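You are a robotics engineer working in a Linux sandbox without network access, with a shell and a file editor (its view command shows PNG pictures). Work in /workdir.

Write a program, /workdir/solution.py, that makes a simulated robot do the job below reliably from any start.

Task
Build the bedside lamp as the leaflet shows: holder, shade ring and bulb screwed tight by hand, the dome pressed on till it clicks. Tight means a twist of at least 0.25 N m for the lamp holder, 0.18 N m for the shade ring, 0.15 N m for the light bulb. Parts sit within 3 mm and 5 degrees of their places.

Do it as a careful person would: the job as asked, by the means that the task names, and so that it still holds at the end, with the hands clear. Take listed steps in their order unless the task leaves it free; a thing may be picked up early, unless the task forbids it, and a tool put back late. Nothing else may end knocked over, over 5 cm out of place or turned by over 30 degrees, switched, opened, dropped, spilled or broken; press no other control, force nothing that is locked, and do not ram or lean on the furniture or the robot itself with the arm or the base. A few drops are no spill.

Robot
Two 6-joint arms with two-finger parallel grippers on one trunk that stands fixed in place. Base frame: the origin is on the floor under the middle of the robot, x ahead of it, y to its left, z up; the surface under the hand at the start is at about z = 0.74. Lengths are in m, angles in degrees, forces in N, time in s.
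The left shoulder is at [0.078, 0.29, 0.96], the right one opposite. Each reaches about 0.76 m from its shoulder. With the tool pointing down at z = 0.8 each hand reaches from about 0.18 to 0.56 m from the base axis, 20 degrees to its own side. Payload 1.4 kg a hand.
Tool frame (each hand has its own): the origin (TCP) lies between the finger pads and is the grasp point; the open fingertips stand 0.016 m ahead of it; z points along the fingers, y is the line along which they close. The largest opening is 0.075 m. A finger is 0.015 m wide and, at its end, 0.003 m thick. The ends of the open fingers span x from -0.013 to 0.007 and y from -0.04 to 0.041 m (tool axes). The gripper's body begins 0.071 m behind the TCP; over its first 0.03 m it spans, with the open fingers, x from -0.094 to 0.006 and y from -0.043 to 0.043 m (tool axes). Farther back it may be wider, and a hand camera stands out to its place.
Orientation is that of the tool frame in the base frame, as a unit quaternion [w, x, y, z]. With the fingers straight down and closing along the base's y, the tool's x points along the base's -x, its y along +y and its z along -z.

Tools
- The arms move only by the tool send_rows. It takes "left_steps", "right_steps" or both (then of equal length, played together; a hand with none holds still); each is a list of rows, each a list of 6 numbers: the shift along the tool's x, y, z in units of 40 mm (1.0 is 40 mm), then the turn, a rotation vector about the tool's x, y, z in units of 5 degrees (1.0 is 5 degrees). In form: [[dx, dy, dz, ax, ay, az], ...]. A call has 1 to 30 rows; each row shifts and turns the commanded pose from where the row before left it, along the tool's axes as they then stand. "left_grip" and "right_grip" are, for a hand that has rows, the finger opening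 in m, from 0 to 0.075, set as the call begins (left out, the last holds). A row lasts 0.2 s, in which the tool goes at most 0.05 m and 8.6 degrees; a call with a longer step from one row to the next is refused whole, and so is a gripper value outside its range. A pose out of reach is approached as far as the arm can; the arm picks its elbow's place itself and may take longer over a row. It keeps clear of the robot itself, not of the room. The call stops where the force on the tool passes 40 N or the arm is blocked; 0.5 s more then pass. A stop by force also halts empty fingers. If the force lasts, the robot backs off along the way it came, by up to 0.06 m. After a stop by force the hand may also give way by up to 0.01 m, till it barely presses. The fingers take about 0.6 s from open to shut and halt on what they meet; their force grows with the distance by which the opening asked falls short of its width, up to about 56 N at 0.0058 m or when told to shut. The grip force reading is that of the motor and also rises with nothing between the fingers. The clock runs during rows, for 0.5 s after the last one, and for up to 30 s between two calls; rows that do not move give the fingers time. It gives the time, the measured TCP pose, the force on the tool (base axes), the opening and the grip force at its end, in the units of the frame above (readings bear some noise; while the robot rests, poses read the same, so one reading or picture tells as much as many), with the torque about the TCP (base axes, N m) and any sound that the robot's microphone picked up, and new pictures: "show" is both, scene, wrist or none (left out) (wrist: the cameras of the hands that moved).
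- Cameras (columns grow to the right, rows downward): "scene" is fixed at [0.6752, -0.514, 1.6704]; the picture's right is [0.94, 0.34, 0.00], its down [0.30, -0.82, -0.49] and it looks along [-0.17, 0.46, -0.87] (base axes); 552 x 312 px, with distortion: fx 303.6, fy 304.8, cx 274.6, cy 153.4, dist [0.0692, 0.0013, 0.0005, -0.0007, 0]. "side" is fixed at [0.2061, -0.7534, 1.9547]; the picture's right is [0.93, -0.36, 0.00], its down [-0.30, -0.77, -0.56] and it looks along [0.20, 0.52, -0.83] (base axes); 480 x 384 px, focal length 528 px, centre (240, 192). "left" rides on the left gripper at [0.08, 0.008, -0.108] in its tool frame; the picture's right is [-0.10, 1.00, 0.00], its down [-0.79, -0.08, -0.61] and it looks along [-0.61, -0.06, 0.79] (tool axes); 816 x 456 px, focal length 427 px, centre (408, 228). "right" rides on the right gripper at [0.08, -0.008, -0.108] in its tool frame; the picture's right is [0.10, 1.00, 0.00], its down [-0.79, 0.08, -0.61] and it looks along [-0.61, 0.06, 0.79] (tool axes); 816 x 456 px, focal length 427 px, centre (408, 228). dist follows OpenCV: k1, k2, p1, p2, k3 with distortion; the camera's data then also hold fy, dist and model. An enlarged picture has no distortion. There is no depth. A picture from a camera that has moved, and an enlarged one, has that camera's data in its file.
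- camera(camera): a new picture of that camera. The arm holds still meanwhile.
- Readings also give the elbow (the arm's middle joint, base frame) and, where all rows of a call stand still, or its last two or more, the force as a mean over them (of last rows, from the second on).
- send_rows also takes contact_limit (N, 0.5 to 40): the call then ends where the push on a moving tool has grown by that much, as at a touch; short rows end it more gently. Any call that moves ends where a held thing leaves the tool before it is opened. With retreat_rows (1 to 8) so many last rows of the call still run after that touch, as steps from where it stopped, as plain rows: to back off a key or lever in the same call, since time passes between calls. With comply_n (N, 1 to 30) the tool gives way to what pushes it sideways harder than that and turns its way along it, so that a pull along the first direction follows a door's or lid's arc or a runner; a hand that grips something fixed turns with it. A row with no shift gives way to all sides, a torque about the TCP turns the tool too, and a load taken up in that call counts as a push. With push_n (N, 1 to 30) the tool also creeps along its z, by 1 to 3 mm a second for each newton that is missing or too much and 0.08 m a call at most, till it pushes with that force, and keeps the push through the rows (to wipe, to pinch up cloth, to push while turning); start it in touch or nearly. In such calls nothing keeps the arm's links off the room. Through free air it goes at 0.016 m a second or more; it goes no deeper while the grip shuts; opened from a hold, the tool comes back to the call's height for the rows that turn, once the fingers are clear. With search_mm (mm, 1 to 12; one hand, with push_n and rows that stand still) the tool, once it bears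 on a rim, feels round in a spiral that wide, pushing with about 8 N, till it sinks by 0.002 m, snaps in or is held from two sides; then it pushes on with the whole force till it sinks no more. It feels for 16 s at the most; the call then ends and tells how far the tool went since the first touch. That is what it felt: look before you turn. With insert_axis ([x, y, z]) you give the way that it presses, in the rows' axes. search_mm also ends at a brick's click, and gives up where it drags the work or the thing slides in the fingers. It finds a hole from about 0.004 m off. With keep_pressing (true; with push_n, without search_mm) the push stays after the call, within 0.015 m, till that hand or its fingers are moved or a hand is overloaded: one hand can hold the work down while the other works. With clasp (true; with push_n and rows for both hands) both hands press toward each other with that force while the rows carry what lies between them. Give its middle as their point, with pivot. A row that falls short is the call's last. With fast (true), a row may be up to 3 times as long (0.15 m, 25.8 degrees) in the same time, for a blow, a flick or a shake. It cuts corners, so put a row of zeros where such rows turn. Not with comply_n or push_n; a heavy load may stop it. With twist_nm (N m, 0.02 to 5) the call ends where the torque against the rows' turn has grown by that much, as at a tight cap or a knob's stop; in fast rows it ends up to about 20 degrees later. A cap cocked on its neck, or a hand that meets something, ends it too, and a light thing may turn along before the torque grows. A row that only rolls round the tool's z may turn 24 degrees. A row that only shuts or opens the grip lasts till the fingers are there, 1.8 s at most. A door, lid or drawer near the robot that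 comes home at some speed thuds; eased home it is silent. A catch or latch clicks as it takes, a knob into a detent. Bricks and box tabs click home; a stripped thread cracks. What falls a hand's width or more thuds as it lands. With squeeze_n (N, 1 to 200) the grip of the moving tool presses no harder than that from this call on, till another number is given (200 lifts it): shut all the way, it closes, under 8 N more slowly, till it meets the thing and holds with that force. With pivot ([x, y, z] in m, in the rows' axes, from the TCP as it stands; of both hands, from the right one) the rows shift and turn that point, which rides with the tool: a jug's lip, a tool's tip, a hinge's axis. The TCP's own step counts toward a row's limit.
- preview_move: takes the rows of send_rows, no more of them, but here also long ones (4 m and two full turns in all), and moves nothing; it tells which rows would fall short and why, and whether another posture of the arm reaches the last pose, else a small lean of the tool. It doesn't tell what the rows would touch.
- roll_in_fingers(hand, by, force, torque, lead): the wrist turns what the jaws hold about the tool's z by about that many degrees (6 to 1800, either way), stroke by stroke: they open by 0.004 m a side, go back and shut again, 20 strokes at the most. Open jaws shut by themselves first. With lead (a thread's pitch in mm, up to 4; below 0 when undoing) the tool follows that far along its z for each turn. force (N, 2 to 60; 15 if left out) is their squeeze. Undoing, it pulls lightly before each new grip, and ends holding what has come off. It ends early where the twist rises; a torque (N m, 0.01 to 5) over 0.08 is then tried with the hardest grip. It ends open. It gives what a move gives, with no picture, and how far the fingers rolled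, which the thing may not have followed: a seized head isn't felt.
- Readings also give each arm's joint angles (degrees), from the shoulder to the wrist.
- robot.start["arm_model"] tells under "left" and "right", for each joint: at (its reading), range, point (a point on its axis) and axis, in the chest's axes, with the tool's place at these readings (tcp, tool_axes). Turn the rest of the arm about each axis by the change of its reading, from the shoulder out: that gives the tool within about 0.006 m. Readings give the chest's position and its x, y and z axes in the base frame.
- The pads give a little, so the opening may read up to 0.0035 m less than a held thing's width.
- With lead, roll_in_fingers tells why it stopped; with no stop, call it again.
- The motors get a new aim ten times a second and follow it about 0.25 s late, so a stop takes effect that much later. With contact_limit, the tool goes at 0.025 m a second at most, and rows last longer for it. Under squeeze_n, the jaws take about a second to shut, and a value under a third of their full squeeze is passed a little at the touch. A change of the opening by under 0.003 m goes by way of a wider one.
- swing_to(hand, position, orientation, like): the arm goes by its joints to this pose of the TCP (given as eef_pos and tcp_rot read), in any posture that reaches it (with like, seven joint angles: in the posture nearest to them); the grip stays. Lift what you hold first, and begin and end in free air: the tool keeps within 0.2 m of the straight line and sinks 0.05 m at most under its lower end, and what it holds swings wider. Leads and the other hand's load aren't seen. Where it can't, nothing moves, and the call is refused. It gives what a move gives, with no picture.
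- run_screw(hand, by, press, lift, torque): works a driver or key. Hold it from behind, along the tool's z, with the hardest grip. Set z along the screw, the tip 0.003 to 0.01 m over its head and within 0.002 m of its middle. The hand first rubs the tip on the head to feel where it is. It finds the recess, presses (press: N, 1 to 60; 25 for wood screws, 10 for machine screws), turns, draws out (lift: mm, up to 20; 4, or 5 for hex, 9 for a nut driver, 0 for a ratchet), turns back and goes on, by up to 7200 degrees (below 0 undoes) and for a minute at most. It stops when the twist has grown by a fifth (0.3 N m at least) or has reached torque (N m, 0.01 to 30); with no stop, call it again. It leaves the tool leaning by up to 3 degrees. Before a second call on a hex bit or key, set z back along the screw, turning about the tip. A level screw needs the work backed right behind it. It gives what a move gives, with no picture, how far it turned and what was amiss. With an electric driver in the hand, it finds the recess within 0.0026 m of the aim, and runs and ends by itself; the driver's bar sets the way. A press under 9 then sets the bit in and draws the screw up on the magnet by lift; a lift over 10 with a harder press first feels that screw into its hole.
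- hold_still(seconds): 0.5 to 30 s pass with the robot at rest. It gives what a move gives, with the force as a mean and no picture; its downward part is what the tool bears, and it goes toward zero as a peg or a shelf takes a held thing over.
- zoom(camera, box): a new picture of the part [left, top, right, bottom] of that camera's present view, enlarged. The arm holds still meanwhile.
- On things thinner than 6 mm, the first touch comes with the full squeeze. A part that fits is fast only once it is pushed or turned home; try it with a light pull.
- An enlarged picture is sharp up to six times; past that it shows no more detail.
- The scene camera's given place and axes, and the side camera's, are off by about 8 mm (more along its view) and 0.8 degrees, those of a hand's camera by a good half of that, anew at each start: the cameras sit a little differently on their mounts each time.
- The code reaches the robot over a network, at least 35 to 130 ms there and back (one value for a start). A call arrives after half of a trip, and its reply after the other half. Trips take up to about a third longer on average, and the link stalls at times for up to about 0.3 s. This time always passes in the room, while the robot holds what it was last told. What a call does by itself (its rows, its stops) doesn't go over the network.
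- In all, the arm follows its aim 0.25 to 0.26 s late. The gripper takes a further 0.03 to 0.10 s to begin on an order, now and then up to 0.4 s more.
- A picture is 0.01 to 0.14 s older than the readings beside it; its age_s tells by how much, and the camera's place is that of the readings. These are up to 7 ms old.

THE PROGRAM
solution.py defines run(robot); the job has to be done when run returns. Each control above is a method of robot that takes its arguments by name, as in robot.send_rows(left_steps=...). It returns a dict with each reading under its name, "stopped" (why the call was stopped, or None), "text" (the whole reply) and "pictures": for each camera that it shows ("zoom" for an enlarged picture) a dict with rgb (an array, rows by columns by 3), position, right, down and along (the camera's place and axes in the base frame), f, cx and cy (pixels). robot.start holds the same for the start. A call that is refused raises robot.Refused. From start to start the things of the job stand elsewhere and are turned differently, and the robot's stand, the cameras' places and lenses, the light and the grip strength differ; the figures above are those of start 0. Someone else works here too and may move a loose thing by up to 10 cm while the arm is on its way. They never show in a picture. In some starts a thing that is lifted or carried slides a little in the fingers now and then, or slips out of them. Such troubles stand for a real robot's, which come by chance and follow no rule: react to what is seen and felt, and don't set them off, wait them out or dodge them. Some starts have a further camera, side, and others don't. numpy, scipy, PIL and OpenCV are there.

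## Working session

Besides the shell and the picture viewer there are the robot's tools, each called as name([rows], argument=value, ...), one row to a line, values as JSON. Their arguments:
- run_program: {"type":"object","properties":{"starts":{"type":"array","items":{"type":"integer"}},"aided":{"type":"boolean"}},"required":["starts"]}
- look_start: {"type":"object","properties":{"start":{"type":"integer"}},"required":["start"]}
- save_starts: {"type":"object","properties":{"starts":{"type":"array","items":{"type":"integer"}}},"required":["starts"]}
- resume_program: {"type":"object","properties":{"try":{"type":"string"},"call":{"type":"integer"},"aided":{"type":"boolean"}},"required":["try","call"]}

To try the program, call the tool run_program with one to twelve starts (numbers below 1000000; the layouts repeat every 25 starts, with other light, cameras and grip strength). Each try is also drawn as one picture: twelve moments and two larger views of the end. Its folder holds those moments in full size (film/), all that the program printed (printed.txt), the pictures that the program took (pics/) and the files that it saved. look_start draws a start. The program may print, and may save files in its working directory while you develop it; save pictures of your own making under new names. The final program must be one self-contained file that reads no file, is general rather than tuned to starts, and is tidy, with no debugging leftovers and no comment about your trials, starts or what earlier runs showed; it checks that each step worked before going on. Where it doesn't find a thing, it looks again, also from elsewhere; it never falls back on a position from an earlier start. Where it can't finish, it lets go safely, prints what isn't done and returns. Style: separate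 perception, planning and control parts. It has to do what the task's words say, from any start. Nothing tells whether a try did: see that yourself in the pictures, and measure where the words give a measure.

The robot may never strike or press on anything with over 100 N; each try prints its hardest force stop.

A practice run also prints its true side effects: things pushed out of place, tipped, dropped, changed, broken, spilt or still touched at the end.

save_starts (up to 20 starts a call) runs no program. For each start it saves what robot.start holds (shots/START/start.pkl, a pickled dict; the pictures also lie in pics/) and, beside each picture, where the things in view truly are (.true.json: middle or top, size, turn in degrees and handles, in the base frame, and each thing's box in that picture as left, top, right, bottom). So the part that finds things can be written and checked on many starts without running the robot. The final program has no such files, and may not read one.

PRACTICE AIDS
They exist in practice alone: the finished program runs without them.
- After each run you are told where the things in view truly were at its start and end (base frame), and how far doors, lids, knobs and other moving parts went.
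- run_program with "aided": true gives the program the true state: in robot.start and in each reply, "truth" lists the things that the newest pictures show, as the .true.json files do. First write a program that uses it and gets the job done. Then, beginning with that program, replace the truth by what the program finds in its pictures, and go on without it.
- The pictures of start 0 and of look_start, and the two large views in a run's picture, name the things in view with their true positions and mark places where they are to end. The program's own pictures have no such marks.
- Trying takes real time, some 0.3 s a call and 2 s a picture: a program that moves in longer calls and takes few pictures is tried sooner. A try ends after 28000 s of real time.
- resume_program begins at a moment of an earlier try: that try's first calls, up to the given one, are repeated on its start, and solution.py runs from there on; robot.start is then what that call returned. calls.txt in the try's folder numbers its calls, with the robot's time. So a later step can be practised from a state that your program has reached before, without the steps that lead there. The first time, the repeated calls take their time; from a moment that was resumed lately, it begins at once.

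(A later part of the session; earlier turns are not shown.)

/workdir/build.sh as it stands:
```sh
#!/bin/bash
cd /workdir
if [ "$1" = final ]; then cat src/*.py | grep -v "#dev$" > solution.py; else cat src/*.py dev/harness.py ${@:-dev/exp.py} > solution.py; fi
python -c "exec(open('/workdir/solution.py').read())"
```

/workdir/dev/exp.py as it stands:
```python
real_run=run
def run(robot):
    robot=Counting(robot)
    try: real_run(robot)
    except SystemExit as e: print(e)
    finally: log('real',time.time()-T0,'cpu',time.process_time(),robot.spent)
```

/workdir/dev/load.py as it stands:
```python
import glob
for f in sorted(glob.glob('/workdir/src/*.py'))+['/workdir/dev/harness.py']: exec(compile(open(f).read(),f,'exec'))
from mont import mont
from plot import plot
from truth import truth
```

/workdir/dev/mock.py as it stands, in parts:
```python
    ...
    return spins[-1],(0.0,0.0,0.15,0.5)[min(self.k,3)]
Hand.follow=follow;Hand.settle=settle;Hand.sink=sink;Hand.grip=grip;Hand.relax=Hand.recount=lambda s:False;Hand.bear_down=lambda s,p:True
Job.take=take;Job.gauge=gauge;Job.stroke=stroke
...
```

```bash
cat /tmp/bash_jobs.1000/bfc333784bfc/stdout | sed -e 's/w[0-9]*\/[0-9]* //g' | cut -c1-250; cat /tmp/bash_jobs.1000/bfc333784bfc/stderr | tail -5; grep -c "^start" /tmp/m1.txt /tmp/m2.txt
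```

```text
Step 11 (dome): the dome did not click.
    TROUBLE dome the dome did not click ['build:657', 'perform:59', 'perform:627', 'press:584']
    cov: L44 col: L30 sle: L30 bea: L30 col: L30 spa: L30 hol: L30 l126 r168 r66 sha: R29 rin: R40 r144 r180 r66 bul: R30 r126 r150 r66 dom: R40 | R [50.3 45.6] cpu 45 rows 3281
Step 11 (dome): the dome did not click.
    TROUBLE dome the dome did not click ['build:657', 'perform:59', 'perform:627', 'press:584']
    cov: R44 col: L30 sle: L30 bea: L30 col: R30 spa: L30 hol: R30 r102 l198 l66 sha: R29 rin: R30 r90 l198 l66 bul: R40 r102 l186 l66 dom: R40 | R [36.3 52.1] cpu 54 rows 3766
Step 11 (dome): the dome did not click.
    TROUBLE dome the dome did not click ['build:657', 'perform:59', 'perform:627', 'press:584']
    cov: R44 col: L30 sle: L30 bea: L30 col: L30 spa: L30 hol: R30 r162 r174 r66 sha: R29 rin: L30 l126 r174 r66 bul: R30 r126 r156 r66 dom: R40 | R [48. 45.] cpu 52 rows 3373
Step 11 (dome): the dome did not click.
    TROUBLE dome the dome did not click ['build:657', 'perform:59', 'perform:627', 'press:584']
    cov: L44 col: L30 sle: R30 bea: L30 col: R30 spa: L30 hol: R30 r168 r180 r66 sha: R29 rin: R30 r156 r216 r66 bul: R30 r132 r156 r66 dom: R40 | R [52.1 43.6] cpu 53 rows 3599
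Step 11 (dome): the dome did not click.
    TROUBLE dome the dome did not click ['build:657', 'perform:59', 'perform:627', 'press:584']
    cov: L44 col: R30 sle: L30 bea: L30 col: L30 spa: R30 hol: R30 r114 l180 l66 sha: R29 rin: R30 r96 l180 l66 bul: R40 r102 l156 l66 dom: R40 | R [43.4 51.6] cpu 55 rows 3657
Step 11 (dome): the dome did not click.
    TROUBLE dome the dome did not click ['build:657', 'perform:59', 'perform:627', 'press:584']
    cov: L44 col: L30 sle: L30 bea: R40 col: L46 spa: L30 hol: R30 r168 r180 r66 sha: R29 rin: R30 r156 r216 r66 bul: R30 r132 r156 r66 dom: R40 | R [51.9 43.8] cpu 58 rows 3305
Step 11 (dome): the dome did not click.
    TROUBLE dome the dome did not click ['build:657', 'perform:59', 'perform:627', 'press:584']
    cov: L44 col: L30 sle: L30 bea: R30 col: L30 spa: R30 hol: R30 r108 l180 l66 sha: R29 rin: R30 r96 l180 l66 bul: L40 l132 l156 l66 dom: R40 | R [44.  51.7] cpu 47 rows 3562
Step 11 (dome): the dome did not click.
    TROUBLE dome the dome did not click ['build:657', 'perform:59', 'perform:627', 'press:584']
    cov: L44 col: L30 sle: L30 bea: L30 col: L30 spa: R30 hol: L30 l168 l180 l66 sha: R29 rin: R30 r96 l180 l66 bul: L30 l132 l156 l66 dom: R40 | R [44.  51.9] cpu 55 rows 3680
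Step 11 (dome): the dome did not click.
    TROUBLE dome the dome did not click ['build:657', 'perform:59', 'perform:627', 'press:584']
    cov: L44 col: R30 sle: R30 bea: L30 col: L40 spa: L30 hol: R30 r162 r174 r66 sha: R29 rin: R30 r144 r174 r66 bul: R30 r126 r150 r66 dom: R40 | R [50.  45.5] cpu 50 rows 3377
Step 11 (dome): the dome did not click.
    TROUBLE dome the dome did not click ['build:657', 'perform:59', 'perform:627', 'press:584']
    cov: R44 col: R30 sle: L46 bea: R40 col: R30 spa: R30 hol: R30 r168 r180 r66 sha: R29 rin: R30 r150 r216 r66 bul: R30 r126 r156 r66 dom: R40 | R [63.3 43.8] cpu 50 rows 3441
Step 11 (dome): the dome did not click.
    TROUBLE dome the dome did not click ['build:657', 'perform:59', 'perform:627', 'press:584']
    cov: L44 col: L30 sle: L30 bea: L46 col: L30 spa: L46 hol: R30 r156 r174 r66 sha: R29 rin: R30 r144 r216 r66 bul: R30 r126 r156 r66 dom: R40 | R [51.9 44.7] cpu 47 rows 3206
    !! gap left sleeve slide settle 2.0
Step 11 (dome): the dome did not click.
    TROUBLE dome the dome did not click ['build:657', 'perform:59', 'perform:627', 'press:584']
    cov: L50 col: L46 sle: L30 L30 bea: L30 col: L30 spa: R30 hol: R30 r150 l192 l66 sha: R41 rin: R30 r138 l192 l66 bul: R30 r114 l186 l66 dom: R40 | R [35.2 47.3] cpu 60 rows 3847
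Step 11 (dome): the dome did not click.
    TROUBLE dome the dome did not click ['build:657', 'perform:59', 'perform:627', 'press:584']
    cov: R44 col: L30 sle: L30 bea: R30 col: R30 spa: L30 hol: L30 l108 r180 r66 sha: R29 rin: R30 r150 r216 r66 bul: R30 r132 r156 r66 dom: R40 | R [52.1 43.9] cpu 53 rows 3513
    !! gap right sleeve slide settle 1.6
Step 11 (dome): the dome did not click.
    TROUBLE dome the dome did not click ['build:657', 'perform:59', 'perform:627', 'press:584']
    cov: L44 col: L30 sle: L30 bea: L30 col: L40 spa: L30 hol: R30 r168 r180 r66 sha: R29 rin: R30 r150 r216 r66 bul: R30 r132 r156 r66 dom: R40 | R [51.8 44.2] cpu 46 rows 3406
Step 11 (dome): the dome did not click.
    TROUBLE dome the dome did not click ['build:657', 'perform:59', 'perform:627', 'press:584']
    cov: L44 col: L30 sle: L30 bea: R30 col: L30 spa: L30 hol: L30 l156 l168 l66 sha: R29 rin: R30 r138 l168 l66 bul: R30 r114 l156 l66 dom: R40 | R [45.  46.8] cpu 50 rows 3478
Step 11 (dome): the dome did not click.
    TROUBLE dome the dome did not click ['build:657', 'perform:59', 'perform:627', 'press:584']
    cov: L44 col: L30 sle: L30 bea: L30 col: R30 spa: R30 hol: L30 l180 l192 l66 sha: R29 rin: R40 r90 l192 l66 bul: L30 l144 l168 l66 dom: R40 | R [40.9 54.9] cpu 49 rows 3381
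Step 11 (dome): the dome did not click.
    TROUBLE dome the dome did not click ['build:657', 'perform:59', 'perform:627', 'press:584']
    cov: L44 col: L30 sle: R30 bea: L30 col: R30 spa: L30 hol: L30 l198 l198 l66 sha: R29 rin: R30 r90 l198 l66 bul: R40 r90 l186 l66 dom: R40 | R [35.6 52.3] cpu 54 rows 3687
Step 11 (dome): the dome did not click.
    TROUBLE dome the dome did not click ['build:657', 'perform:59', 'perform:627', 'press:584']
    cov: R44 col: L30 sle: L30 bea: R46 col: L30 spa: R30 hol: R30 r114 l168 l66 sha: R29 rin: R30 r102 l168 l66 bul: R40 r102 l150 l66 dom: R50 | R [45.9 51.3] cpu 53 rows 3459
Step 11 (dome): the dome did not click.
    TROUBLE dome the dome did not click ['build:657', 'perform:59', 'perform:627', 'press:584']
    cov: L44 col: L30 sle: L30 bea: L52 col: R30 spa: L30 hol: R30 r108 l198 l66 sha: R29 rin: R30 r96 l198 l66 bul: R40 r102 l174 l66 dom: R40 | R [39.8 51.9] cpu 52 rows 3213
Step 11 (dome): the dome did not click.
    TROUBLE dome the dome did not click ['build:657', 'perform:59', 'perform:627', 'press:584']
    cov: R44 col: R30 sle: R30 bea: R30 col: L40 spa: L40 hol: R30 r150 r162 r66 sha: R29 rin: R30 r138 r162 r66 bul: R30 r114 r138 r66 dom: R40 | R [60.1 47.5] cpu 49 rows 3286
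Step 11 (dome): the dome did not click.
    TROUBLE dome the dome did not click ['build:657', 'perform:59', 'perform:627', 'press:584']
    cov: R44 col: L30 sle: L30 bea: R30 col: R30 spa: R30 hol: L40 l132 r192 r66 sha: R29 rin: R30 r180 r204 r66 bul: R30 r156 r186 r66 dom: R40 | R [51.2 35.2] cpu 49 rows 3260
Step 11 (dome): the dome did not click.
    TROUBLE dome the dome did not click ['build:657', 'perform:59', 'perform:627', 'press:584']
    cov: R44 col: L30 sle: L30 bea: L30 col: R30 spa: L30 hol: R30 r186 r198 r66 sha: R29 rin: R30 r174 r210 r66 bul: R30 r150 r180 r66 dom: R40 | R [51.8 37.8] cpu 53 rows 3502
Step 11 (dome): the dome did not click.
    TROUBLE dome the dome did not click ['build:657', 'perform:59', 'perform:627', 'press:584']
    cov: L44 col: L30 sle: L30 bea: L30 col: L46 spa: R30 hol: R30 r168 r180 r66 sha: R29 rin: L30 l96 r216 r66 bul: R30 r132 r156 r66 dom: R40 | R [51.7 44.1] cpu 58 rows 3348
Step 11 (dome): the dome did not click.
    TROUBLE dome the dome did not click ['build:657', 'perform:59', 'perform:627', 'press:584']
    cov: L44 col: L30 sle: L30 bea: L30 col: L30 spa: R30 hol: R30 r120 l180 l66 sha: R29 rin: R30 r96 l180 l66 bul: R40 r102 l156 l66 dom: R40 | R [44.6 51.4] cpu 45 rows 3393
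/tmp/m1.txt:13
/tmp/m2.txt:12
```

```bash
cd /workdir; sed -i 's/Hand.bear_down=lambda s,p:True/Hand.bear_down=lambda s,p:setattr(s,"clicked",True)/' dev/mock.py; rm -rf runs/03[0-7]_*/*.pkl; ./build.sh
```

```text
(no output)
```

run_program(starts=[4,5,6,8,9,10,11,13,17,18,19,24], aided=true)

```text
start 4: the program ran to its end; ended at 2282 s after 1339 calls; force stops 0; side effects: none; picture: runs/041_start4/film.png
truly, at the start (base frame, m): lamp foot middle [0.674, -0.045, 0.811], turned -43.0 degrees; foot cover middle [0.427, 0.097, 0.757], turned -79.0 degrees; brass collar middle [0.502, -0.032, 0.745], turned -86.0 degrees; wooden sleeve middle [0.523, 0.219, 0.76], turned 165.0 degrees; green bead middle [0.627, 0.124, 0.752], turned -59.0 degrees; brass collar middle [0.661, 0.271, 0.745], turned 78.0 degrees; dark spacer middle [0.53, -0.208, 0.745], turned 7.0 degrees; lamp shade middle [0.68, -0.362, 0.76], turned -27.0 degrees; lamp holder middle [0.391, -0.21, 0.762], turned 100.0 degrees; shade ring middle [0.513, -0.32, 0.748], turned -85.0 degrees; light bulb middle [0.348, -0.327, 0.778], turned 66.0 degrees; opal dome middle [0.479, -0.462, 0.778], turned -102.0 degrees; bulb stand middle [0.395, -0.32, 0.751], turned -90.0 degrees
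truly, at the end (base frame, m): lamp foot middle [0.446, 0.089, 0.811], turned -70.0 degrees; foot cover middle [0.446, 0.088, 0.759], turned -94.0 degrees; brass collar middle [0.446, 0.088, 0.781], turned -81.0 degrees; wooden sleeve middle [0.446, 0.089, 0.807], turned 143.0 degrees; green bead middle [0.446, 0.089, 0.839], turned -73.0 degrees; brass collar middle [0.445, 0.089, 0.856], turned 44.0 degrees; dark spacer middle [0.445, 0.089, 0.867], turned 15.0 degrees; lamp shade middle [0.446, 0.09, 0.908], turned 28.0 degrees; lamp holder middle [0.446, 0.089, 0.894], turned -170.0 degrees; shade ring middle [0.446, 0.089, 0.899], turned -51.0 degrees; light bulb middle [0.446, 0.089, 0.931], turned -168.0 degrees; opal dome middle [0.457, -0.534, 0.778], turned -102.0 degrees; bulb stand middle [0.395, -0.32, 0.751], turned -90.0 degrees
Step 2 (collar): the collar is not seen at its place.
Step 11 (dome): the dome is not where it was.
Step 11 (dome): the dome is not where it was.
Step 11 (dome): the dome is not where it was.
Step 11 (dome): the dome is not where it was.
Step 11 (dome): the dome is not where it was.
Not done: dome.

start 5: the program ran to its end; ended at 1818 s after 1131 calls; force stops 0; side effects: none; picture: runs/041_start5/film.png
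truly, at the start (base frame, m): lamp foot middle [0.459, -0.064, 0.811], turned -32.0 degrees; foot cover middle [0.46, 0.13, 0.757], turned 94.0 degrees; brass collar middle [0.724, 0.156, 0.745], turned -14.0 degrees; wooden sleeve middle [0.641, 0.241, 0.76], turned 117.0 degrees; green bead middle [0.658, -0.093, 0.752], turned 37.0 degrees; brass collar middle [0.596, 0.03, 0.745], turned 162.0 degrees; dark spacer middle [0.469, 0.261, 0.745], turned -170.0 degrees; lamp shade middle [0.649, -0.265, 0.76], turned 83.0 degrees; lamp holder middle [0.377, -0.224, 0.762], turned -83.0 degrees; shade ring middle [0.452, -0.328, 0.748], turned 16.0 degrees; light bulb middle [0.484, -0.204, 0.783], turned -99.0 degrees; opal dome middle [0.466, -0.506, 0.778], turned 38.0 degrees; bulb stand middle [0.484, -0.204, 0.751], turned -99.0 degrees
truly, at the end (base frame, m): lamp foot middle [0.437, -0.023, 0.811], turned -35.0 degrees; foot cover middle [0.437, -0.022, 0.759], turned 83.0 degrees; brass collar middle [0.436, -0.023, 0.856], turned -46.0 degrees; wooden sleeve middle [0.437, -0.023, 0.807], turned 80.0 degrees; green bead middle [0.437, -0.023, 0.839], turned 64.0 degrees; brass collar middle [0.436, -0.022, 0.781], turned 146.0 degrees; dark spacer middle [0.437, -0.023, 0.867], turned 151.0 degrees; lamp shade middle [0.437, -0.023, 0.908], turned 174.0 degrees; lamp holder middle [0.437, -0.023, 0.894], turned 4.0 degrees; shade ring middle [0.437, -0.023, 0.899], turned 115.0 degrees; light bulb middle [0.437, -0.023, 0.931], turned -15.0 degrees; opal dome middle [0.437, -0.023, 0.959], turned 104.0 degrees; bulb stand middle [0.483, -0.204, 0.751], turned -99.0 degrees
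Step 1 (cover): the lamp is not seen under the cover.
The lamp is built.

start 6: the program ran to its end; ended at 1683 s after 1146 calls; force stops 0; side effects: none; picture: runs/041_start6/film.png
truly, at the start (base frame, m): lamp foot middle [0.6, 0.012, 0.811], turned 93.0 degrees; foot cover middle [0.431, 0.029, 0.757], turned -53.0 degrees; brass collar middle [0.492, 0.228, 0.745], turned 92.0 degrees; wooden sleeve middle [0.589, 0.229, 0.76], turned 71.0 degrees; green bead middle [0.336, 0.22, 0.752], turned 99.0 degrees; brass collar middle [0.3, -0.036, 0.745], turned 133.0 degrees; dark spacer middle [0.589, -0.096, 0.745], turned 168.0 degrees; lamp shade middle [0.57, -0.234, 0.76], turned -94.0 degrees; lamp holder middle [0.388, -0.124, 0.762], turned -45.0 degrees; shade ring middle [0.384, -0.225, 0.748], turned 42.0 degrees; light bulb middle [0.296, -0.285, 0.778], turned -91.0 degrees; opal dome middle [0.476, -0.441, 0.778], turned -56.0 degrees; bulb stand middle [0.283, -0.324, 0.751], turned -115.0 degrees
truly, at the end (base frame, m): lamp foot middle [0.434, 0.08, 0.811], turned 99.0 degrees; foot cover middle [0.434, 0.08, 0.759], turned -48.0 degrees; brass collar middle [0.433, 0.08, 0.781], turned 69.0 degrees; wooden sleeve middle [0.433, 0.08, 0.807], turned 46.0 degrees; green bead middle [0.433, 0.079, 0.839], turned 81.0 degrees; brass collar middle [0.433, 0.08, 0.856], turned 165.0 degrees; dark spacer middle [0.434, 0.08, 0.867], turned 179.0 degrees; lamp shade middle [0.434, 0.079, 0.908], turned -15.0 degrees; lamp holder middle [0.434, 0.08, 0.894], turned 42.0 degrees; shade ring middle [0.434, 0.08, 0.899], turned 117.0 degrees; light bulb middle [0.434, 0.08, 0.931], turned 6.0 degrees; opal dome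 middle [0.434, 0.079, 0.959], turned 11.0 degrees; bulb stand middle [0.283, -0.324, 0.751], turned -115.0 degrees
The lamp is built.

start 8: the program ran to its end; ended at 1654 s after 1137 calls; force stops 0; side effects: none; picture: runs/041_start8/film.png
truly, at the start (base frame, m): lamp foot middle [0.64, -0.125, 0.811], turned 106.0 degrees; foot cover middle [0.418, 0.114, 0.757], turned -125.0 degrees; brass collar middle [0.649, 0.081, 0.745], turned -46.0 degrees; wooden sleeve middle [0.532, -0.149, 0.76], turned 40.0 degrees; green bead middle [0.526, 0.267, 0.752], turned 113.0 degrees; brass collar middle [0.344, -0.087, 0.745], turned 37.0 degrees; dark spacer middle [0.569, 0.096, 0.745], turned -116.0 degrees; lamp shade middle [0.607, -0.366, 0.76], turned 86.0 degrees; lamp holder middle [0.44, -0.138, 0.762], turned -130.0 degrees; shade ring middle [0.478, -0.221, 0.748], turned -86.0 degrees; light bulb middle [0.338, -0.278, 0.778], turned 20.0 degrees; opal dome middle [0.397, -0.553, 0.778], turned 111.0 degrees; bulb stand middle [0.347, -0.324, 0.751], turned -89.0 degrees
truly, at the end (base frame, m): lamp foot middle [0.425, -0.035, 0.811], turned 71.0 degrees; foot cover middle [0.425, -0.035, 0.759], turned -142.0 degrees; brass collar middle [0.424, -0.035, 0.856], turned -73.0 degrees; wooden sleeve middle [0.425, -0.035, 0.807], turned 56.0 degrees; green bead middle [0.425, -0.034, 0.839], turned 70.0 degrees; brass collar middle [0.425, -0.035, 0.781], turned 36.0 degrees; dark spacer middle [0.425, -0.036, 0.867], turned -141.0 degrees; lamp shade middle [0.425, -0.034, 0.908], turned 35.0 degrees; lamp holder middle [0.425, -0.035, 0.894], turned -113.0 degrees; shade ring middle [0.425, -0.035, 0.899],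 turned 13.0 degrees; light bulb middle [0.425, -0.035, 0.931], turned 145.0 degrees; opal dome middle [0.425, -0.034, 0.959], turned -177.0 degrees; bulb stand middle [0.347, -0.324, 0.751], turned -89.0 degrees
The lamp is built.

start 9: the program ran to its end; ended at 875 s after 337 calls; force stops 0; side effects: none; picture: runs/041_start9/film.png
truly, at the start (base frame, m): lamp foot middle [0.57, -0.153, 0.811], turned 158.0 degrees; foot cover middle [0.555, 0.141, 0.757], turned 8.0 degrees; brass collar middle [0.451, -0.088, 0.745], turned -172.0 degrees; wooden sleeve middle [0.562, 0.264, 0.76], turned 156.0 degrees; green bead middle [0.437, 0.236, 0.752], turned -47.0 degrees; brass collar middle [0.444, 0.093, 0.745], turned -156.0 degrees; dark spacer middle [0.483, 0.016, 0.745], turned -45.0 degrees; lamp shade middle [0.685, -0.352, 0.76], turned 8.0 degrees; lamp holder middle [0.391, -0.225, 0.762], turned -98.0 degrees; shade ring middle [0.493, -0.365, 0.748], turned -101.0 degrees; light bulb middle [0.36, -0.306, 0.778], turned -115.0 degrees; opal dome middle [0.507, -0.527, 0.778], turned 78.0 degrees; bulb stand middle [0.403, -0.301, 0.751], turned -98.0 degrees
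truly, at the end (base frame, m): lamp foot middle [0.483, -0.188, 0.811], turned 149.0 degrees; foot cover middle [0.483, -0.187, 0.759], turned -19.0 degrees; brass collar middle [0.451, -0.088, 0.745], turned -172.0 degrees; wooden sleeve middle [0.562, 0.264, 0.76], turned 156.0 degrees; green bead middle [0.437, 0.236, 0.752], turned -47.0 degrees; brass collar middle [0.488, 0.005, 0.755], turned -162.0 degrees; dark spacer middle [0.483, 0.016, 0.745], turned -45.0 degrees; lamp shade middle [0.685, -0.352, 0.76], turned 8.0 degrees; lamp holder middle [0.391, -0.225, 0.762], turned -98.0 degrees; shade ring middle [0.493, -0.365, 0.748], turned -101.0 degrees; light bulb middle [0.36, -0.306, 0.778], turned -115.0 degrees; opal dome middle [0.507, -0.527, 0.778], turned 78.0 degrees; bulb stand middle [0.403, -0.301, 0.751], turned -98.0 degrees
Step 2 (collar): the right arm was stopped on its way.
Step 2 (collar): the collar is not where it was.
Step 2 (collar): the collar is not where it was.
Step 2 (collar): the collar is not where it was.
Step 2 (collar): the collar is not where it was.
Not done: collar, sleeve, bead, collar, spacer, holder, shade, ring, bulb, dome.

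start 10: the program ran to its end; ended at 1647 s after 1088 calls; force stops 0; side effects: none; picture: runs/041_start10/film.png
truly, at the start (base frame, m): lamp foot middle [0.516, -0.117, 0.811], turned 1.0 degrees; foot cover middle [0.396, 0.144, 0.757], turned -40.0 degrees; brass collar middle [0.583, 0.259, 0.745], turned 142.0 degrees; wooden sleeve middle [0.522, 0.216, 0.76], turned -122.0 degrees; green bead middle [0.709, 0.12, 0.752], turned 93.0 degrees; brass collar middle [0.56, 0.084, 0.745], turned 64.0 degrees; dark spacer middle [0.662, 0.016, 0.745], turned 152.0 degrees; lamp shade middle [0.643, -0.288, 0.76], turned -78.0 degrees; lamp holder middle [0.384, -0.21, 0.762], turned -88.0 degrees; shade ring middle [0.474, -0.259, 0.748], turned -167.0 degrees; light bulb middle [0.373, -0.456, 0.778], turned 76.0 degrees; opal dome middle [0.525, -0.533, 0.778], turned -161.0 degrees; bulb stand middle [0.395, -0.32, 0.751], turned -90.0 degrees
truly, at the end (base frame, m): lamp foot middle [0.427, -0.067, 0.811], turned -16.0 degrees; foot cover middle [0.427, -0.067, 0.759], turned -62.0 degrees; brass collar middle [0.427, -0.066, 0.856], turned 97.0 degrees; wooden sleeve middle [0.427, -0.067, 0.807], turned -159.0 degrees; green bead middle [0.427, -0.066, 0.839], turned 59.0 degrees; brass collar middle [0.427, -0.066, 0.781], turned 40.0 degrees; dark spacer middle [0.427, -0.066, 0.867], turned 129.0 degrees; lamp shade middle [0.427, -0.067, 0.908], turned -116.0 degrees; lamp holder middle [0.427, -0.067, 0.894], turned -3.0 degrees; shade ring middle [0.427, -0.067, 0.899], turned -83.0 degrees; light bulb middle [0.427, -0.067, 0.931], turned -170.0 degrees; opal dome middle [0.427, -0.067, 0.959], turned -101.0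 degrees; bulb stand middle [0.395, -0.32, 0.751], turned -90.0 degrees
The lamp is built.

start 11: the program ran to its end; ended at 1058 s after 562 calls; force stops 0; side effects: lamp foot on the floor; lamp cover on the floor; lamp collar1 on the floor; picture: runs/041_start11/film.png
truly, at the start (base frame, m): lamp foot middle [0.706, -0.009, 0.811], turned -26.0 degrees; foot cover middle [0.736, 0.223, 0.757], turned -135.0 degrees; brass collar middle [0.469, 0.301, 0.745], turned -169.0 degrees; wooden sleeve middle [0.583, 0.156, 0.76], turned -10.0 degrees; green bead middle [0.522, 0.025, 0.752], turned -106.0 degrees; brass collar middle [0.456, 0.393, 0.745], turned -176.0 degrees; dark spacer middle [0.452, 0.073, 0.745], turned -78.0 degrees; lamp shade middle [0.739, -0.242, 0.76], turned 33.0 degrees; lamp holder middle [0.51, -0.098, 0.762], turned -174.0 degrees; shade ring middle [0.548, -0.186, 0.748], turned -97.0 degrees; light bulb middle [0.421, -0.213, 0.783], turned -88.0 degrees; opal dome middle [0.509, -0.352, 0.778], turned -161.0 degrees; bulb stand middle [0.421, -0.213, 0.751], turned -88.0 degrees
truly, at the end (base frame, m): lamp foot middle [0.358, 0.053, 0.071], turned -82.0 degrees; foot cover middle [0.358, 0.053, 0.019], turned 129.0 degrees; brass collar middle [0.469, 0.301, 0.745], turned -169.0 degrees; wooden sleeve middle [0.401, 0.18, 0.76], turned -5.0 degrees; green bead middle [0.522, 0.025, 0.752], turned -106.0 degrees; brass collar middle [0.574, 2.217, 0.005], turned 10.0 degrees; dark spacer middle [0.452, 0.073, 0.745], turned -78.0 degrees; lamp shade middle [0.739, -0.242, 0.76], turned 33.0 degrees; lamp holder middle [0.51, -0.098, 0.762], turned -174.0 degrees; shade ring middle [0.548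, -0.186, 0.748], turned -97.0 degrees; light bulb middle [0.421, -0.213, 0.783], turned -88.0 degrees; opal dome middle [0.509, -0.352, 0.778], turned -161.0 degrees; bulb stand middle [0.421, -0.213, 0.751], turned -88.0 degrees
Step 3 (sleeve): the fingers missed the foot.
Step 3 (sleeve): the lamp is not seen under the sleeve.
Step 3 (sleeve): the lamp is not seen under the sleeve.
Step 3 (sleeve): the lamp is not seen under the sleeve.
Step 3 (sleeve): the lamp is not seen under the sleeve.
Not done: sleeve, bead, collar, spacer, holder, shade, ring, bulb, dome.

start 13: the program ran to its end; ended at 2011 s after 1341 calls; force stops 0; side effects: none; picture: runs/041_start13/film.png
truly, at the start (base frame, m): lamp foot middle [0.571, -0.048, 0.811], turned -96.0 degrees; foot cover middle [0.702, 0.263, 0.757], turned -32.0 degrees; brass collar middle [0.434, -0.012, 0.745], turned -7.0 degrees; wooden sleeve middle [0.501, 0.209, 0.76], turned 112.0 degrees; green bead middle [0.515, 0.083, 0.752], turned -169.0 degrees; brass collar middle [0.651, 0.115, 0.745], turned 65.0 degrees; dark spacer middle [0.528, 0.271, 0.745], turned -149.0 degrees; lamp shade middle [0.707, -0.245, 0.76], turned 20.0 degrees; lamp holder middle [0.437, -0.187, 0.762], turned -134.0 degrees; shade ring middle [0.535, -0.213, 0.748], turned -104.0 degrees; light bulb middle [0.525, -0.325, 0.778], turned 175.0 degrees; opal dome middle [0.502, -0.439, 0.778], turned 4.0 degrees; bulb stand middle [0.445, -0.27, 0.751], turned -90.0 degrees
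truly, at the end (base frame, m): lamp foot middle [0.427, -0.056, 0.811], turned -106.0 degrees; foot cover middle [0.428, -0.056, 0.759], turned -70.0 degrees; brass collar middle [0.428, -0.056, 0.781], turned -4.0 degrees; wooden sleeve middle [0.427, -0.056, 0.807], turned 79.0 degrees; green bead middle [0.427, -0.056, 0.839], turned 173.0 degrees; brass collar middle [0.428, -0.055, 0.856], turned 30.0 degrees; dark spacer middle [0.427, -0.055, 0.867], turned 166.0 degrees; lamp shade middle [0.427, -0.056, 0.908], turned -84.0 degrees; lamp holder middle [0.427, -0.056, 0.894], turned -55.0 degrees; shade ring middle [0.427, -0.056, 0.899], turned -28.0 degrees; light bulb middle [0.427, -0.056, 0.931], turned -98.0 degrees; opal dome middle [0.427, -0.056, 0.959], turned 55.0 degrees; bulb stand middle [0.445, -0.27, 0.751], turned -90.0 degrees
Step 1 (cover): the foot is not where it was.
Step 4 (bead): the bead is not in the fingers.
The lamp is built.

start 17: the program ran to its end; ended at 1478 s after 750 calls; force stops 0; side effects: lamp collar0 is still touched; picture: runs/041_start17/film.png
truly, at the start (base frame, m): lamp foot middle [0.472, 0.025, 0.811], turned -54.0 degrees; foot cover middle [0.309, 0.113, 0.757], turned -48.0 degrees; brass collar middle [0.396, 0.31, 0.745], turned -121.0 degrees; wooden sleeve middle [0.453, 0.277, 0.76], turned 7.0 degrees; green bead middle [0.206, 0.053, 0.752], turned -143.0 degrees; brass collar middle [0.582, 0.062, 0.745], turned 102.0 degrees; dark spacer middle [0.347, -0.062, 0.745], turned -45.0 degrees; lamp shade middle [0.693, -0.076, 0.76], turned -64.0 degrees; lamp holder middle [0.442, -0.119, 0.762], turned -152.0 degrees; shade ring middle [0.533, -0.191, 0.748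], turned 49.0 degrees; light bulb middle [0.534, -0.313, 0.778], turned -141.0 degrees; opal dome middle [0.721, -0.361, 0.778], turned -87.0 degrees; bulb stand middle [0.574, -0.296, 0.751], turned -50.0 degrees; leaflet middle [0.699, 0.229, 0.873], turned -46.0 degrees
truly, at the end (base frame, m): lamp foot middle [0.448, 0.038, 0.811], turned -41.0 degrees; foot cover middle [0.458, 0.048, 0.824], turned -37.0 degrees; brass collar middle [0.45, 0.035, 0.892], turned -159.0 degrees; wooden sleeve middle [0.453, 0.277, 0.76], turned 7.0 degrees; green bead middle [0.206, 0.053, 0.752], turned -143.0 degrees; brass collar middle [0.586, -0.105, 0.745], turned -84.0 degrees; dark spacer middle [0.347, -0.062, 0.745], turned -45.0 degrees; lamp shade middle [0.693, -0.076, 0.76], turned -64.0 degrees; lamp holder middle [0.442, -0.119, 0.762], turned -152.0 degrees; shade ring middle [0.533, -0.191, 0.748], turned 49.0 degrees; light bulb middle [0.534, -0.313, 0.778], turned -141.0 degrees; opal dome middle [0.721, -0.361, 0.778], turned -87.0 degrees; leaflet middle [0.699, 0.229, 0.873], turned -46.0 degrees; bulb stand middle [0.574, -0.296, 0.751], turned -50.0 degrees
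Step 1 (cover): the cover sticks.
Step 1 (cover): no cover is found that a hand can take.
Step 2 (collar): the collar sticks.
Step 2 (collar): the collar is not where it was.
Step 2 (collar): the lamp is not seen under the collar.
Step 2 (collar): the lamp is not seen under the collar.
Step 2 (collar): the lamp is not seen under the collar.
too many troubles

start 18: the program ran to its end; ended at 1681 s after 1131 calls; force stops 0; side effects: none; picture: runs/041_start18/film.png
truly, at the start (base frame, m): lamp foot middle [0.459, 0.172, 0.811], turned 165.0 degrees; foot cover middle [0.467, -0.055, 0.757], turned -159.0 degrees; brass collar middle [0.308, 0.157, 0.745], turned 153.0 degrees; wooden sleeve middle [0.585, 0.059, 0.76], turned -72.0 degrees; green bead middle [0.735, 0.109, 0.752], turned 76.0 degrees; brass collar middle [0.577, 0.214, 0.745], turned -57.0 degrees; dark spacer middle [0.628, 0.293, 0.745], turned 168.0 degrees; lamp shade middle [0.626, -0.358, 0.76], turned -25.0 degrees; lamp holder middle [0.384, -0.189, 0.762], turned 64.0 degrees; shade ring middle [0.534, -0.2, 0.748], turned -41.0 degrees; light bulb middle [0.382, -0.323, 0.783], turned -83.0 degrees; opal dome middle [0.435, -0.457, 0.778], turned 9.0 degrees; bulb stand middle [0.382, -0.323, 0.751], turned -83.0 degrees
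truly, at the end (base frame, m): lamp foot middle [0.4, 0.093, 0.811], turned 162.0 degrees; foot cover middle [0.4, 0.093, 0.759], turned -144.0 degrees; brass collar middle [0.4, 0.093, 0.781], turned 140.0 degrees; wooden sleeve middle [0.4, 0.093, 0.807], turned -83.0 degrees; green bead middle [0.4, 0.094, 0.839], turned 58.0 degrees; brass collar middle [0.401, 0.093, 0.856], turned -83.0 degrees; dark spacer middle [0.4, 0.093, 0.867], turned 132.0 degrees; lamp shade middle [0.401, 0.092, 0.908], turned 48.0 degrees; lamp holder middle [0.4, 0.093, 0.894], turned -177.0 degrees; shade ring middle [0.4, 0.093, 0.899], turned 30.0 degrees; light bulb middle [0.4, 0.093, 0.931], turned 2.0 degrees; opal dome middle [0.401, 0.092, 0.959], turned 81.0 degrees; bulb stand middle [0.384, -0.324, 0.751], turned -83.0 degrees
The lamp is built.

start 19: the program ran to its end; ended at 1677 s after 1127 calls; force stops 0; side effects: none; picture: runs/041_start19/film.png
truly, at the start (base frame, m): lamp foot middle [0.576, -0.092, 0.811], turned -88.0 degrees; foot cover middle [0.346, 0.111, 0.757], turned -75.0 degrees; brass collar middle [0.407, -0.102, 0.745], turned 92.0 degrees; wooden sleeve middle [0.459, 0.134, 0.76], turned -161.0 degrees; green bead middle [0.538, 0.061, 0.752], turned 67.0 degrees; brass collar middle [0.623, 0.274, 0.745], turned -59.0 degrees; dark spacer middle [0.461, -0.01, 0.745], turned 4.0 degrees; lamp shade middle [0.661, -0.364, 0.76], turned 105.0 degrees; lamp holder middle [0.423, -0.194, 0.762], turned -75.0 degrees; shade ring middle [0.507, -0.256, 0.748], turned -123.0 degrees; light bulb middle [0.299, -0.372, 0.778], turned 17.0 degrees; opal dome middle [0.468, -0.438, 0.778], turned -92.0 degrees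; bulb stand middle [0.345, -0.27, 0.751], turned -90.0 degrees
truly, at the end (base frame, m): lamp foot middle [0.383, -0.096, 0.811], turned -37.0 degrees; foot cover middle [0.383, -0.096, 0.759], turned -63.0 degrees; brass collar middle [0.384, -0.096, 0.781], turned 144.0 degrees; wooden sleeve middle [0.383, -0.096, 0.807], turned 169.0 degrees; green bead middle [0.383, -0.096, 0.839], turned 41.0 degrees; brass collar middle [0.383, -0.096, 0.856], turned -109.0 degrees; dark spacer middle [0.383, -0.096, 0.867], turned -26.0 degrees; lamp shade middle [0.384, -0.095, 0.908], turned -159.0 degrees; lamp holder middle [0.383, -0.096, 0.894], turned -26.0 degrees; shade ring middle [0.383, -0.096, 0.899], turned -21.0 degrees; light bulb middle [0.383, -0.096, 0.931], turned -156.0 degrees; opal dome middle [0.384, -0.095, 0.959], turned -42.0 degrees; bulb stand middle [0.345, -0.27, 0.751], turned -90.0 degrees
The lamp is built.

start 24: the program ran to its end; ended at 1807 s after 1017 calls; force stops 0; side effects: none; picture: runs/041_start24/film.png
truly, at the start (base frame, m): lamp foot middle [0.422, -0.104, 0.811], turned -120.0 degrees; foot cover middle [0.674, 0.262, 0.757], turned 55.0 degrees; brass collar middle [0.617, -0.044, 0.745], turned -141.0 degrees; wooden sleeve middle [0.593, -0.12, 0.76], turned 1.0 degrees; green bead middle [0.428, 0.098, 0.752], turned 151.0 degrees; brass collar middle [0.615, 0.069, 0.745], turned 34.0 degrees; dark spacer middle [0.505, 0.182, 0.745], turned 176.0 degrees; lamp shade middle [0.677, -0.348, 0.76], turned -94.0 degrees; lamp holder middle [0.404, -0.255, 0.762], turned -14.0 degrees; shade ring middle [0.52, -0.269, 0.748], turned -36.0 degrees; light bulb middle [0.441,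 -0.465, 0.759], turned 49.0 degrees; opal dome middle [0.523, -0.521, 0.778], turned -97.0 degrees; bulb stand middle [0.397, -0.399, 0.751], turned -87.0 degrees
truly, at the end (base frame, m): lamp foot middle [0.412, -0.098, 0.811], turned -124.0 degrees; foot cover middle [0.413, -0.099, 0.759], turned 10.0 degrees; brass collar middle [0.412, -0.098, 0.781], turned -137.0 degrees; wooden sleeve middle [0.412, -0.098, 0.807], turned 9.0 degrees; green bead middle [0.412, -0.099, 0.839], turned 130.0 degrees; brass collar middle [0.412, -0.099, 0.856], turned 4.0 degrees; dark spacer middle [0.412, -0.099, 0.867], turned 137.0 degrees; lamp shade middle [0.413, -0.098, 0.908], turned -106.0 degrees; lamp holder middle [0.412, -0.098, 0.894], turned 90.0 degrees; shade ring middle [0.412, -0.098, 0.899], turned 65.0 degrees; light bulb middle [0.443, -0.463, 0.759], turned 46.0 degrees; opal dome middle [0.524, -0.521, 0.778], turned -97.0 degrees; bulb stand middle [0.397, -0.399, 0.751], turned -87.0 degrees
Step 10 (bulb): the fingers missed the bulb.
Step 10 (bulb): no bulb is found that a hand can take.
Step 10 (bulb): no bulb is found that a hand can take.
Step 10 (bulb): no bulb is found that a hand can take.
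Step 10 (bulb): no bulb is found that a hand can take.
Not done: bulb, dome.
```

```bash
cd /workdir; for s in 4 5 6 8 9 10 11 13 17 18 19 24; do echo == $s; grep -E "^(TROUBLE|RECOUNT|NO POST|  TEXT|real)" runs/041_start$s/log.txt | grep -v "heard: snap" | cut -c1-190 | sed -e "s/'build:[0-9]*', //" -e "s/{'send_rows.*//" | head -9; done; grep -h CREEP runs/041_start*/log.txt | wc -l;  grep -h CREEP runs/041_start*/log.txt | head -5
```

```text
== 4
TROUBLE collar the collar is not seen at its place t 371.4 377.3 ['perform:2080', 'check_seat:2047']
TROUBLE dome the dome is not where it was t 1866.8 1873.0 ['perform:2057', 'pick:1763', 'lift:1776', 'reach_for:1733', 'refit:1664']
TROUBLE dome the dome is not where it was t 1958.1 1980.0 ['perform:2057', 'pick:1763', 'lift:1776', 'reach_for:1733', 'refit:1664']
TROUBLE dome the dome is not where it was t 2058.5 2079.8 ['perform:2057', 'pick:1763', 'lift:1776', 'reach_for:1733', 'refit:1664']
TROUBLE dome the dome is not where it was t 2158.5 2179.5 ['perform:2057', 'pick:1763', 'lift:1776', 'reach_for:1733', 'refit:1664']
TROUBLE dome the dome is not where it was t 2256.5 2273.2 ['perform:2057', 'pick:1763', 'lift:1776', 'reach_for:1733', 'refit:1664']
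real 2550.21 cpu 226.11 
== 5
TROUBLE cover the lamp is not seen under the cover t 190.9 168.7 ['perform:2058', 'lead_in:1933', 'gauge:1918']
real 2185.72 cpu 160.82 
== 6
real 2166.36 cpu 135.74 
== 8
real 2014.14 cpu 140.19 
== 9
  TEXT 269.2 heard: thud | stopped in row 14 (right hand): the held thing left the tool; the commanded pose is now the measured onestopped in row 14 (right hand): the held thing left the too
TROUBLE collar the right arm was stopped on its way t 244.8 269.2 ['perform:2058', 'lead_in:1930', 'goto:1704']
RECOUNT right [ 1.7 -0.2  0.1  0.1  1.3  0.9]
TROUBLE collar the collar is not where it was t 374.3 425.4 ['perform:2066', 'regrasp:1983', 'reach_for:1733', 'refit:1664']
TROUBLE collar the collar is not where it was t 529.7 580.6 ['perform:2066', 'regrasp:1983', 'reach_for:1733', 'refit:1664']
TROUBLE collar the collar is not where it was t 684.7 735.6 ['perform:2066', 'regrasp:1983', 'reach_for:1733', 'refit:1664']
TROUBLE collar the collar is not where it was t 836.2 864.5 ['perform:2066', 'regrasp:1983', 'reach_for:1733', 'refit:1664']
real 916.99 cpu 208.31 
== 10
real 2016.53 cpu 136.92 
== 11
TROUBLE sleeve the fingers missed the foot t 386.1 367.9 ['perform:2056', 'bring_near:1828', 'drag:1855', 'take:1755']
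  TEXT 581.8 heard: thud
TROUBLE sleeve the lamp is not seen under the sleeve t 600.3 616.6 ['perform:2058', 'lead_in:1933', 'gauge:1918']
TROUBLE sleeve the lamp is not seen under the sleeve t 761.1 778.1 ['perform:2058', 'lead_in:1933', 'gauge:1918']
TROUBLE sleeve the lamp is not seen under the sleeve t 849.5 866.4 ['perform:2058', 'lead_in:1933', 'gauge:1918']
TROUBLE sleeve the lamp is not seen under the sleeve t 1009.2 1026.1 ['perform:2058', 'lead_in:1933', 'gauge:1918']
real 1055.66 cpu 172.38 
== 13
TROUBLE cover the foot is not where it was t 49.0 116.1 ['perform:2056', 'bring_near:1828', 'drag:1855', 'reach_for:1733', 'refit:1664']
  TEXT 543.1 stopped in row 10 (left hand): the held thing left the tool; the commanded pose is now the measured onestopped in row 10 (left hand): the held thing left the tool; the commanded
TROUBLE bead the bead is not in the fingers t 543.1 495.0 ['perform:2057', 'pick:1763', 'lift:1786', 'check_grip:1670']
real 2497.82 cpu 177.59 
== 17
  TEXT 222.1 stopped in row 22 (right hand): the arm was blocked; the commanded pose is now the measured onestopped in row 22 (right hand): the arm was blocked; the commanded pose is now the
TROUBLE cover the cover sticks t 209.7 222.1 ['perform:2069', 'lower:1964']
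TROUBLE cover no cover is found that a hand can take t 340.4 349.4 ['perform:2057', 'pick:1766']
  TEXT 720.5 stopped in row 14 (left hand): the arm was blocked (hand on something outside); the commanded pose is now the measured onestopped in row 14 (left hand): the arm was blocked (han
TROUBLE collar the collar sticks t 720.5 704.3 ['perform:2069', 'lower:1964']
  TEXT 723.4 heard: thud
RECOUNT left [ 0.5  1.1 -0.8  1.1  1.8 -0.5]
TROUBLE collar the collar is not where it was t 866.1 849.0 ['perform:2066', 'regrasp:1983', 'reach_for:1733', 'refit:1664']
TROUBLE collar the lamp is not seen under the collar t 1054.7 1062.3 ['perform:2058', 'lead_in:1955', 'gauge:1918']
== 18
real 2255.63 cpu 157.46 
== 19
real 2214.28 cpu 149.47 
== 24
TROUBLE bulb the fingers missed the bulb t 1023.5 1269.8 ['perform:2057', 'pick:1764', 'move_aside:1772', 'lift:1779', 'take:1755']
TROUBLE bulb no bulb is found that a hand can take t 1366.0 1376.4 ['perform:2057', 'pick:1766']
TROUBLE bulb no bulb is found that a hand can take t 1497.6 1508.2 ['perform:2057', 'pick:1766']
TROUBLE bulb no bulb is found that a hand can take t 1629.0 1639.5 ['perform:2057', 'pick:1766']
TROUBLE bulb no bulb is found that a hand can take t 1760.5 1771.0 ['perform:2057', 'pick:1766']
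real 2385.17 cpu 436.36 
261
  CREEP right [-0.1 -0.1  0.   0.2 -0.1  0.  -0.1]
  CREEP left [ 0.   0.2  0.  -0.3 -0.1  0.1  0. ]
  CREEP right [-0.1 -0.1  0.   0.2 -0.1  0.   0. ]
  CREEP left [ 0.1  0.   0.   0.2 -0.1  0.1  0.1]
  CREEP left [ 0.1 -0.1  0.   0.2  0.   0.   0. ]
```

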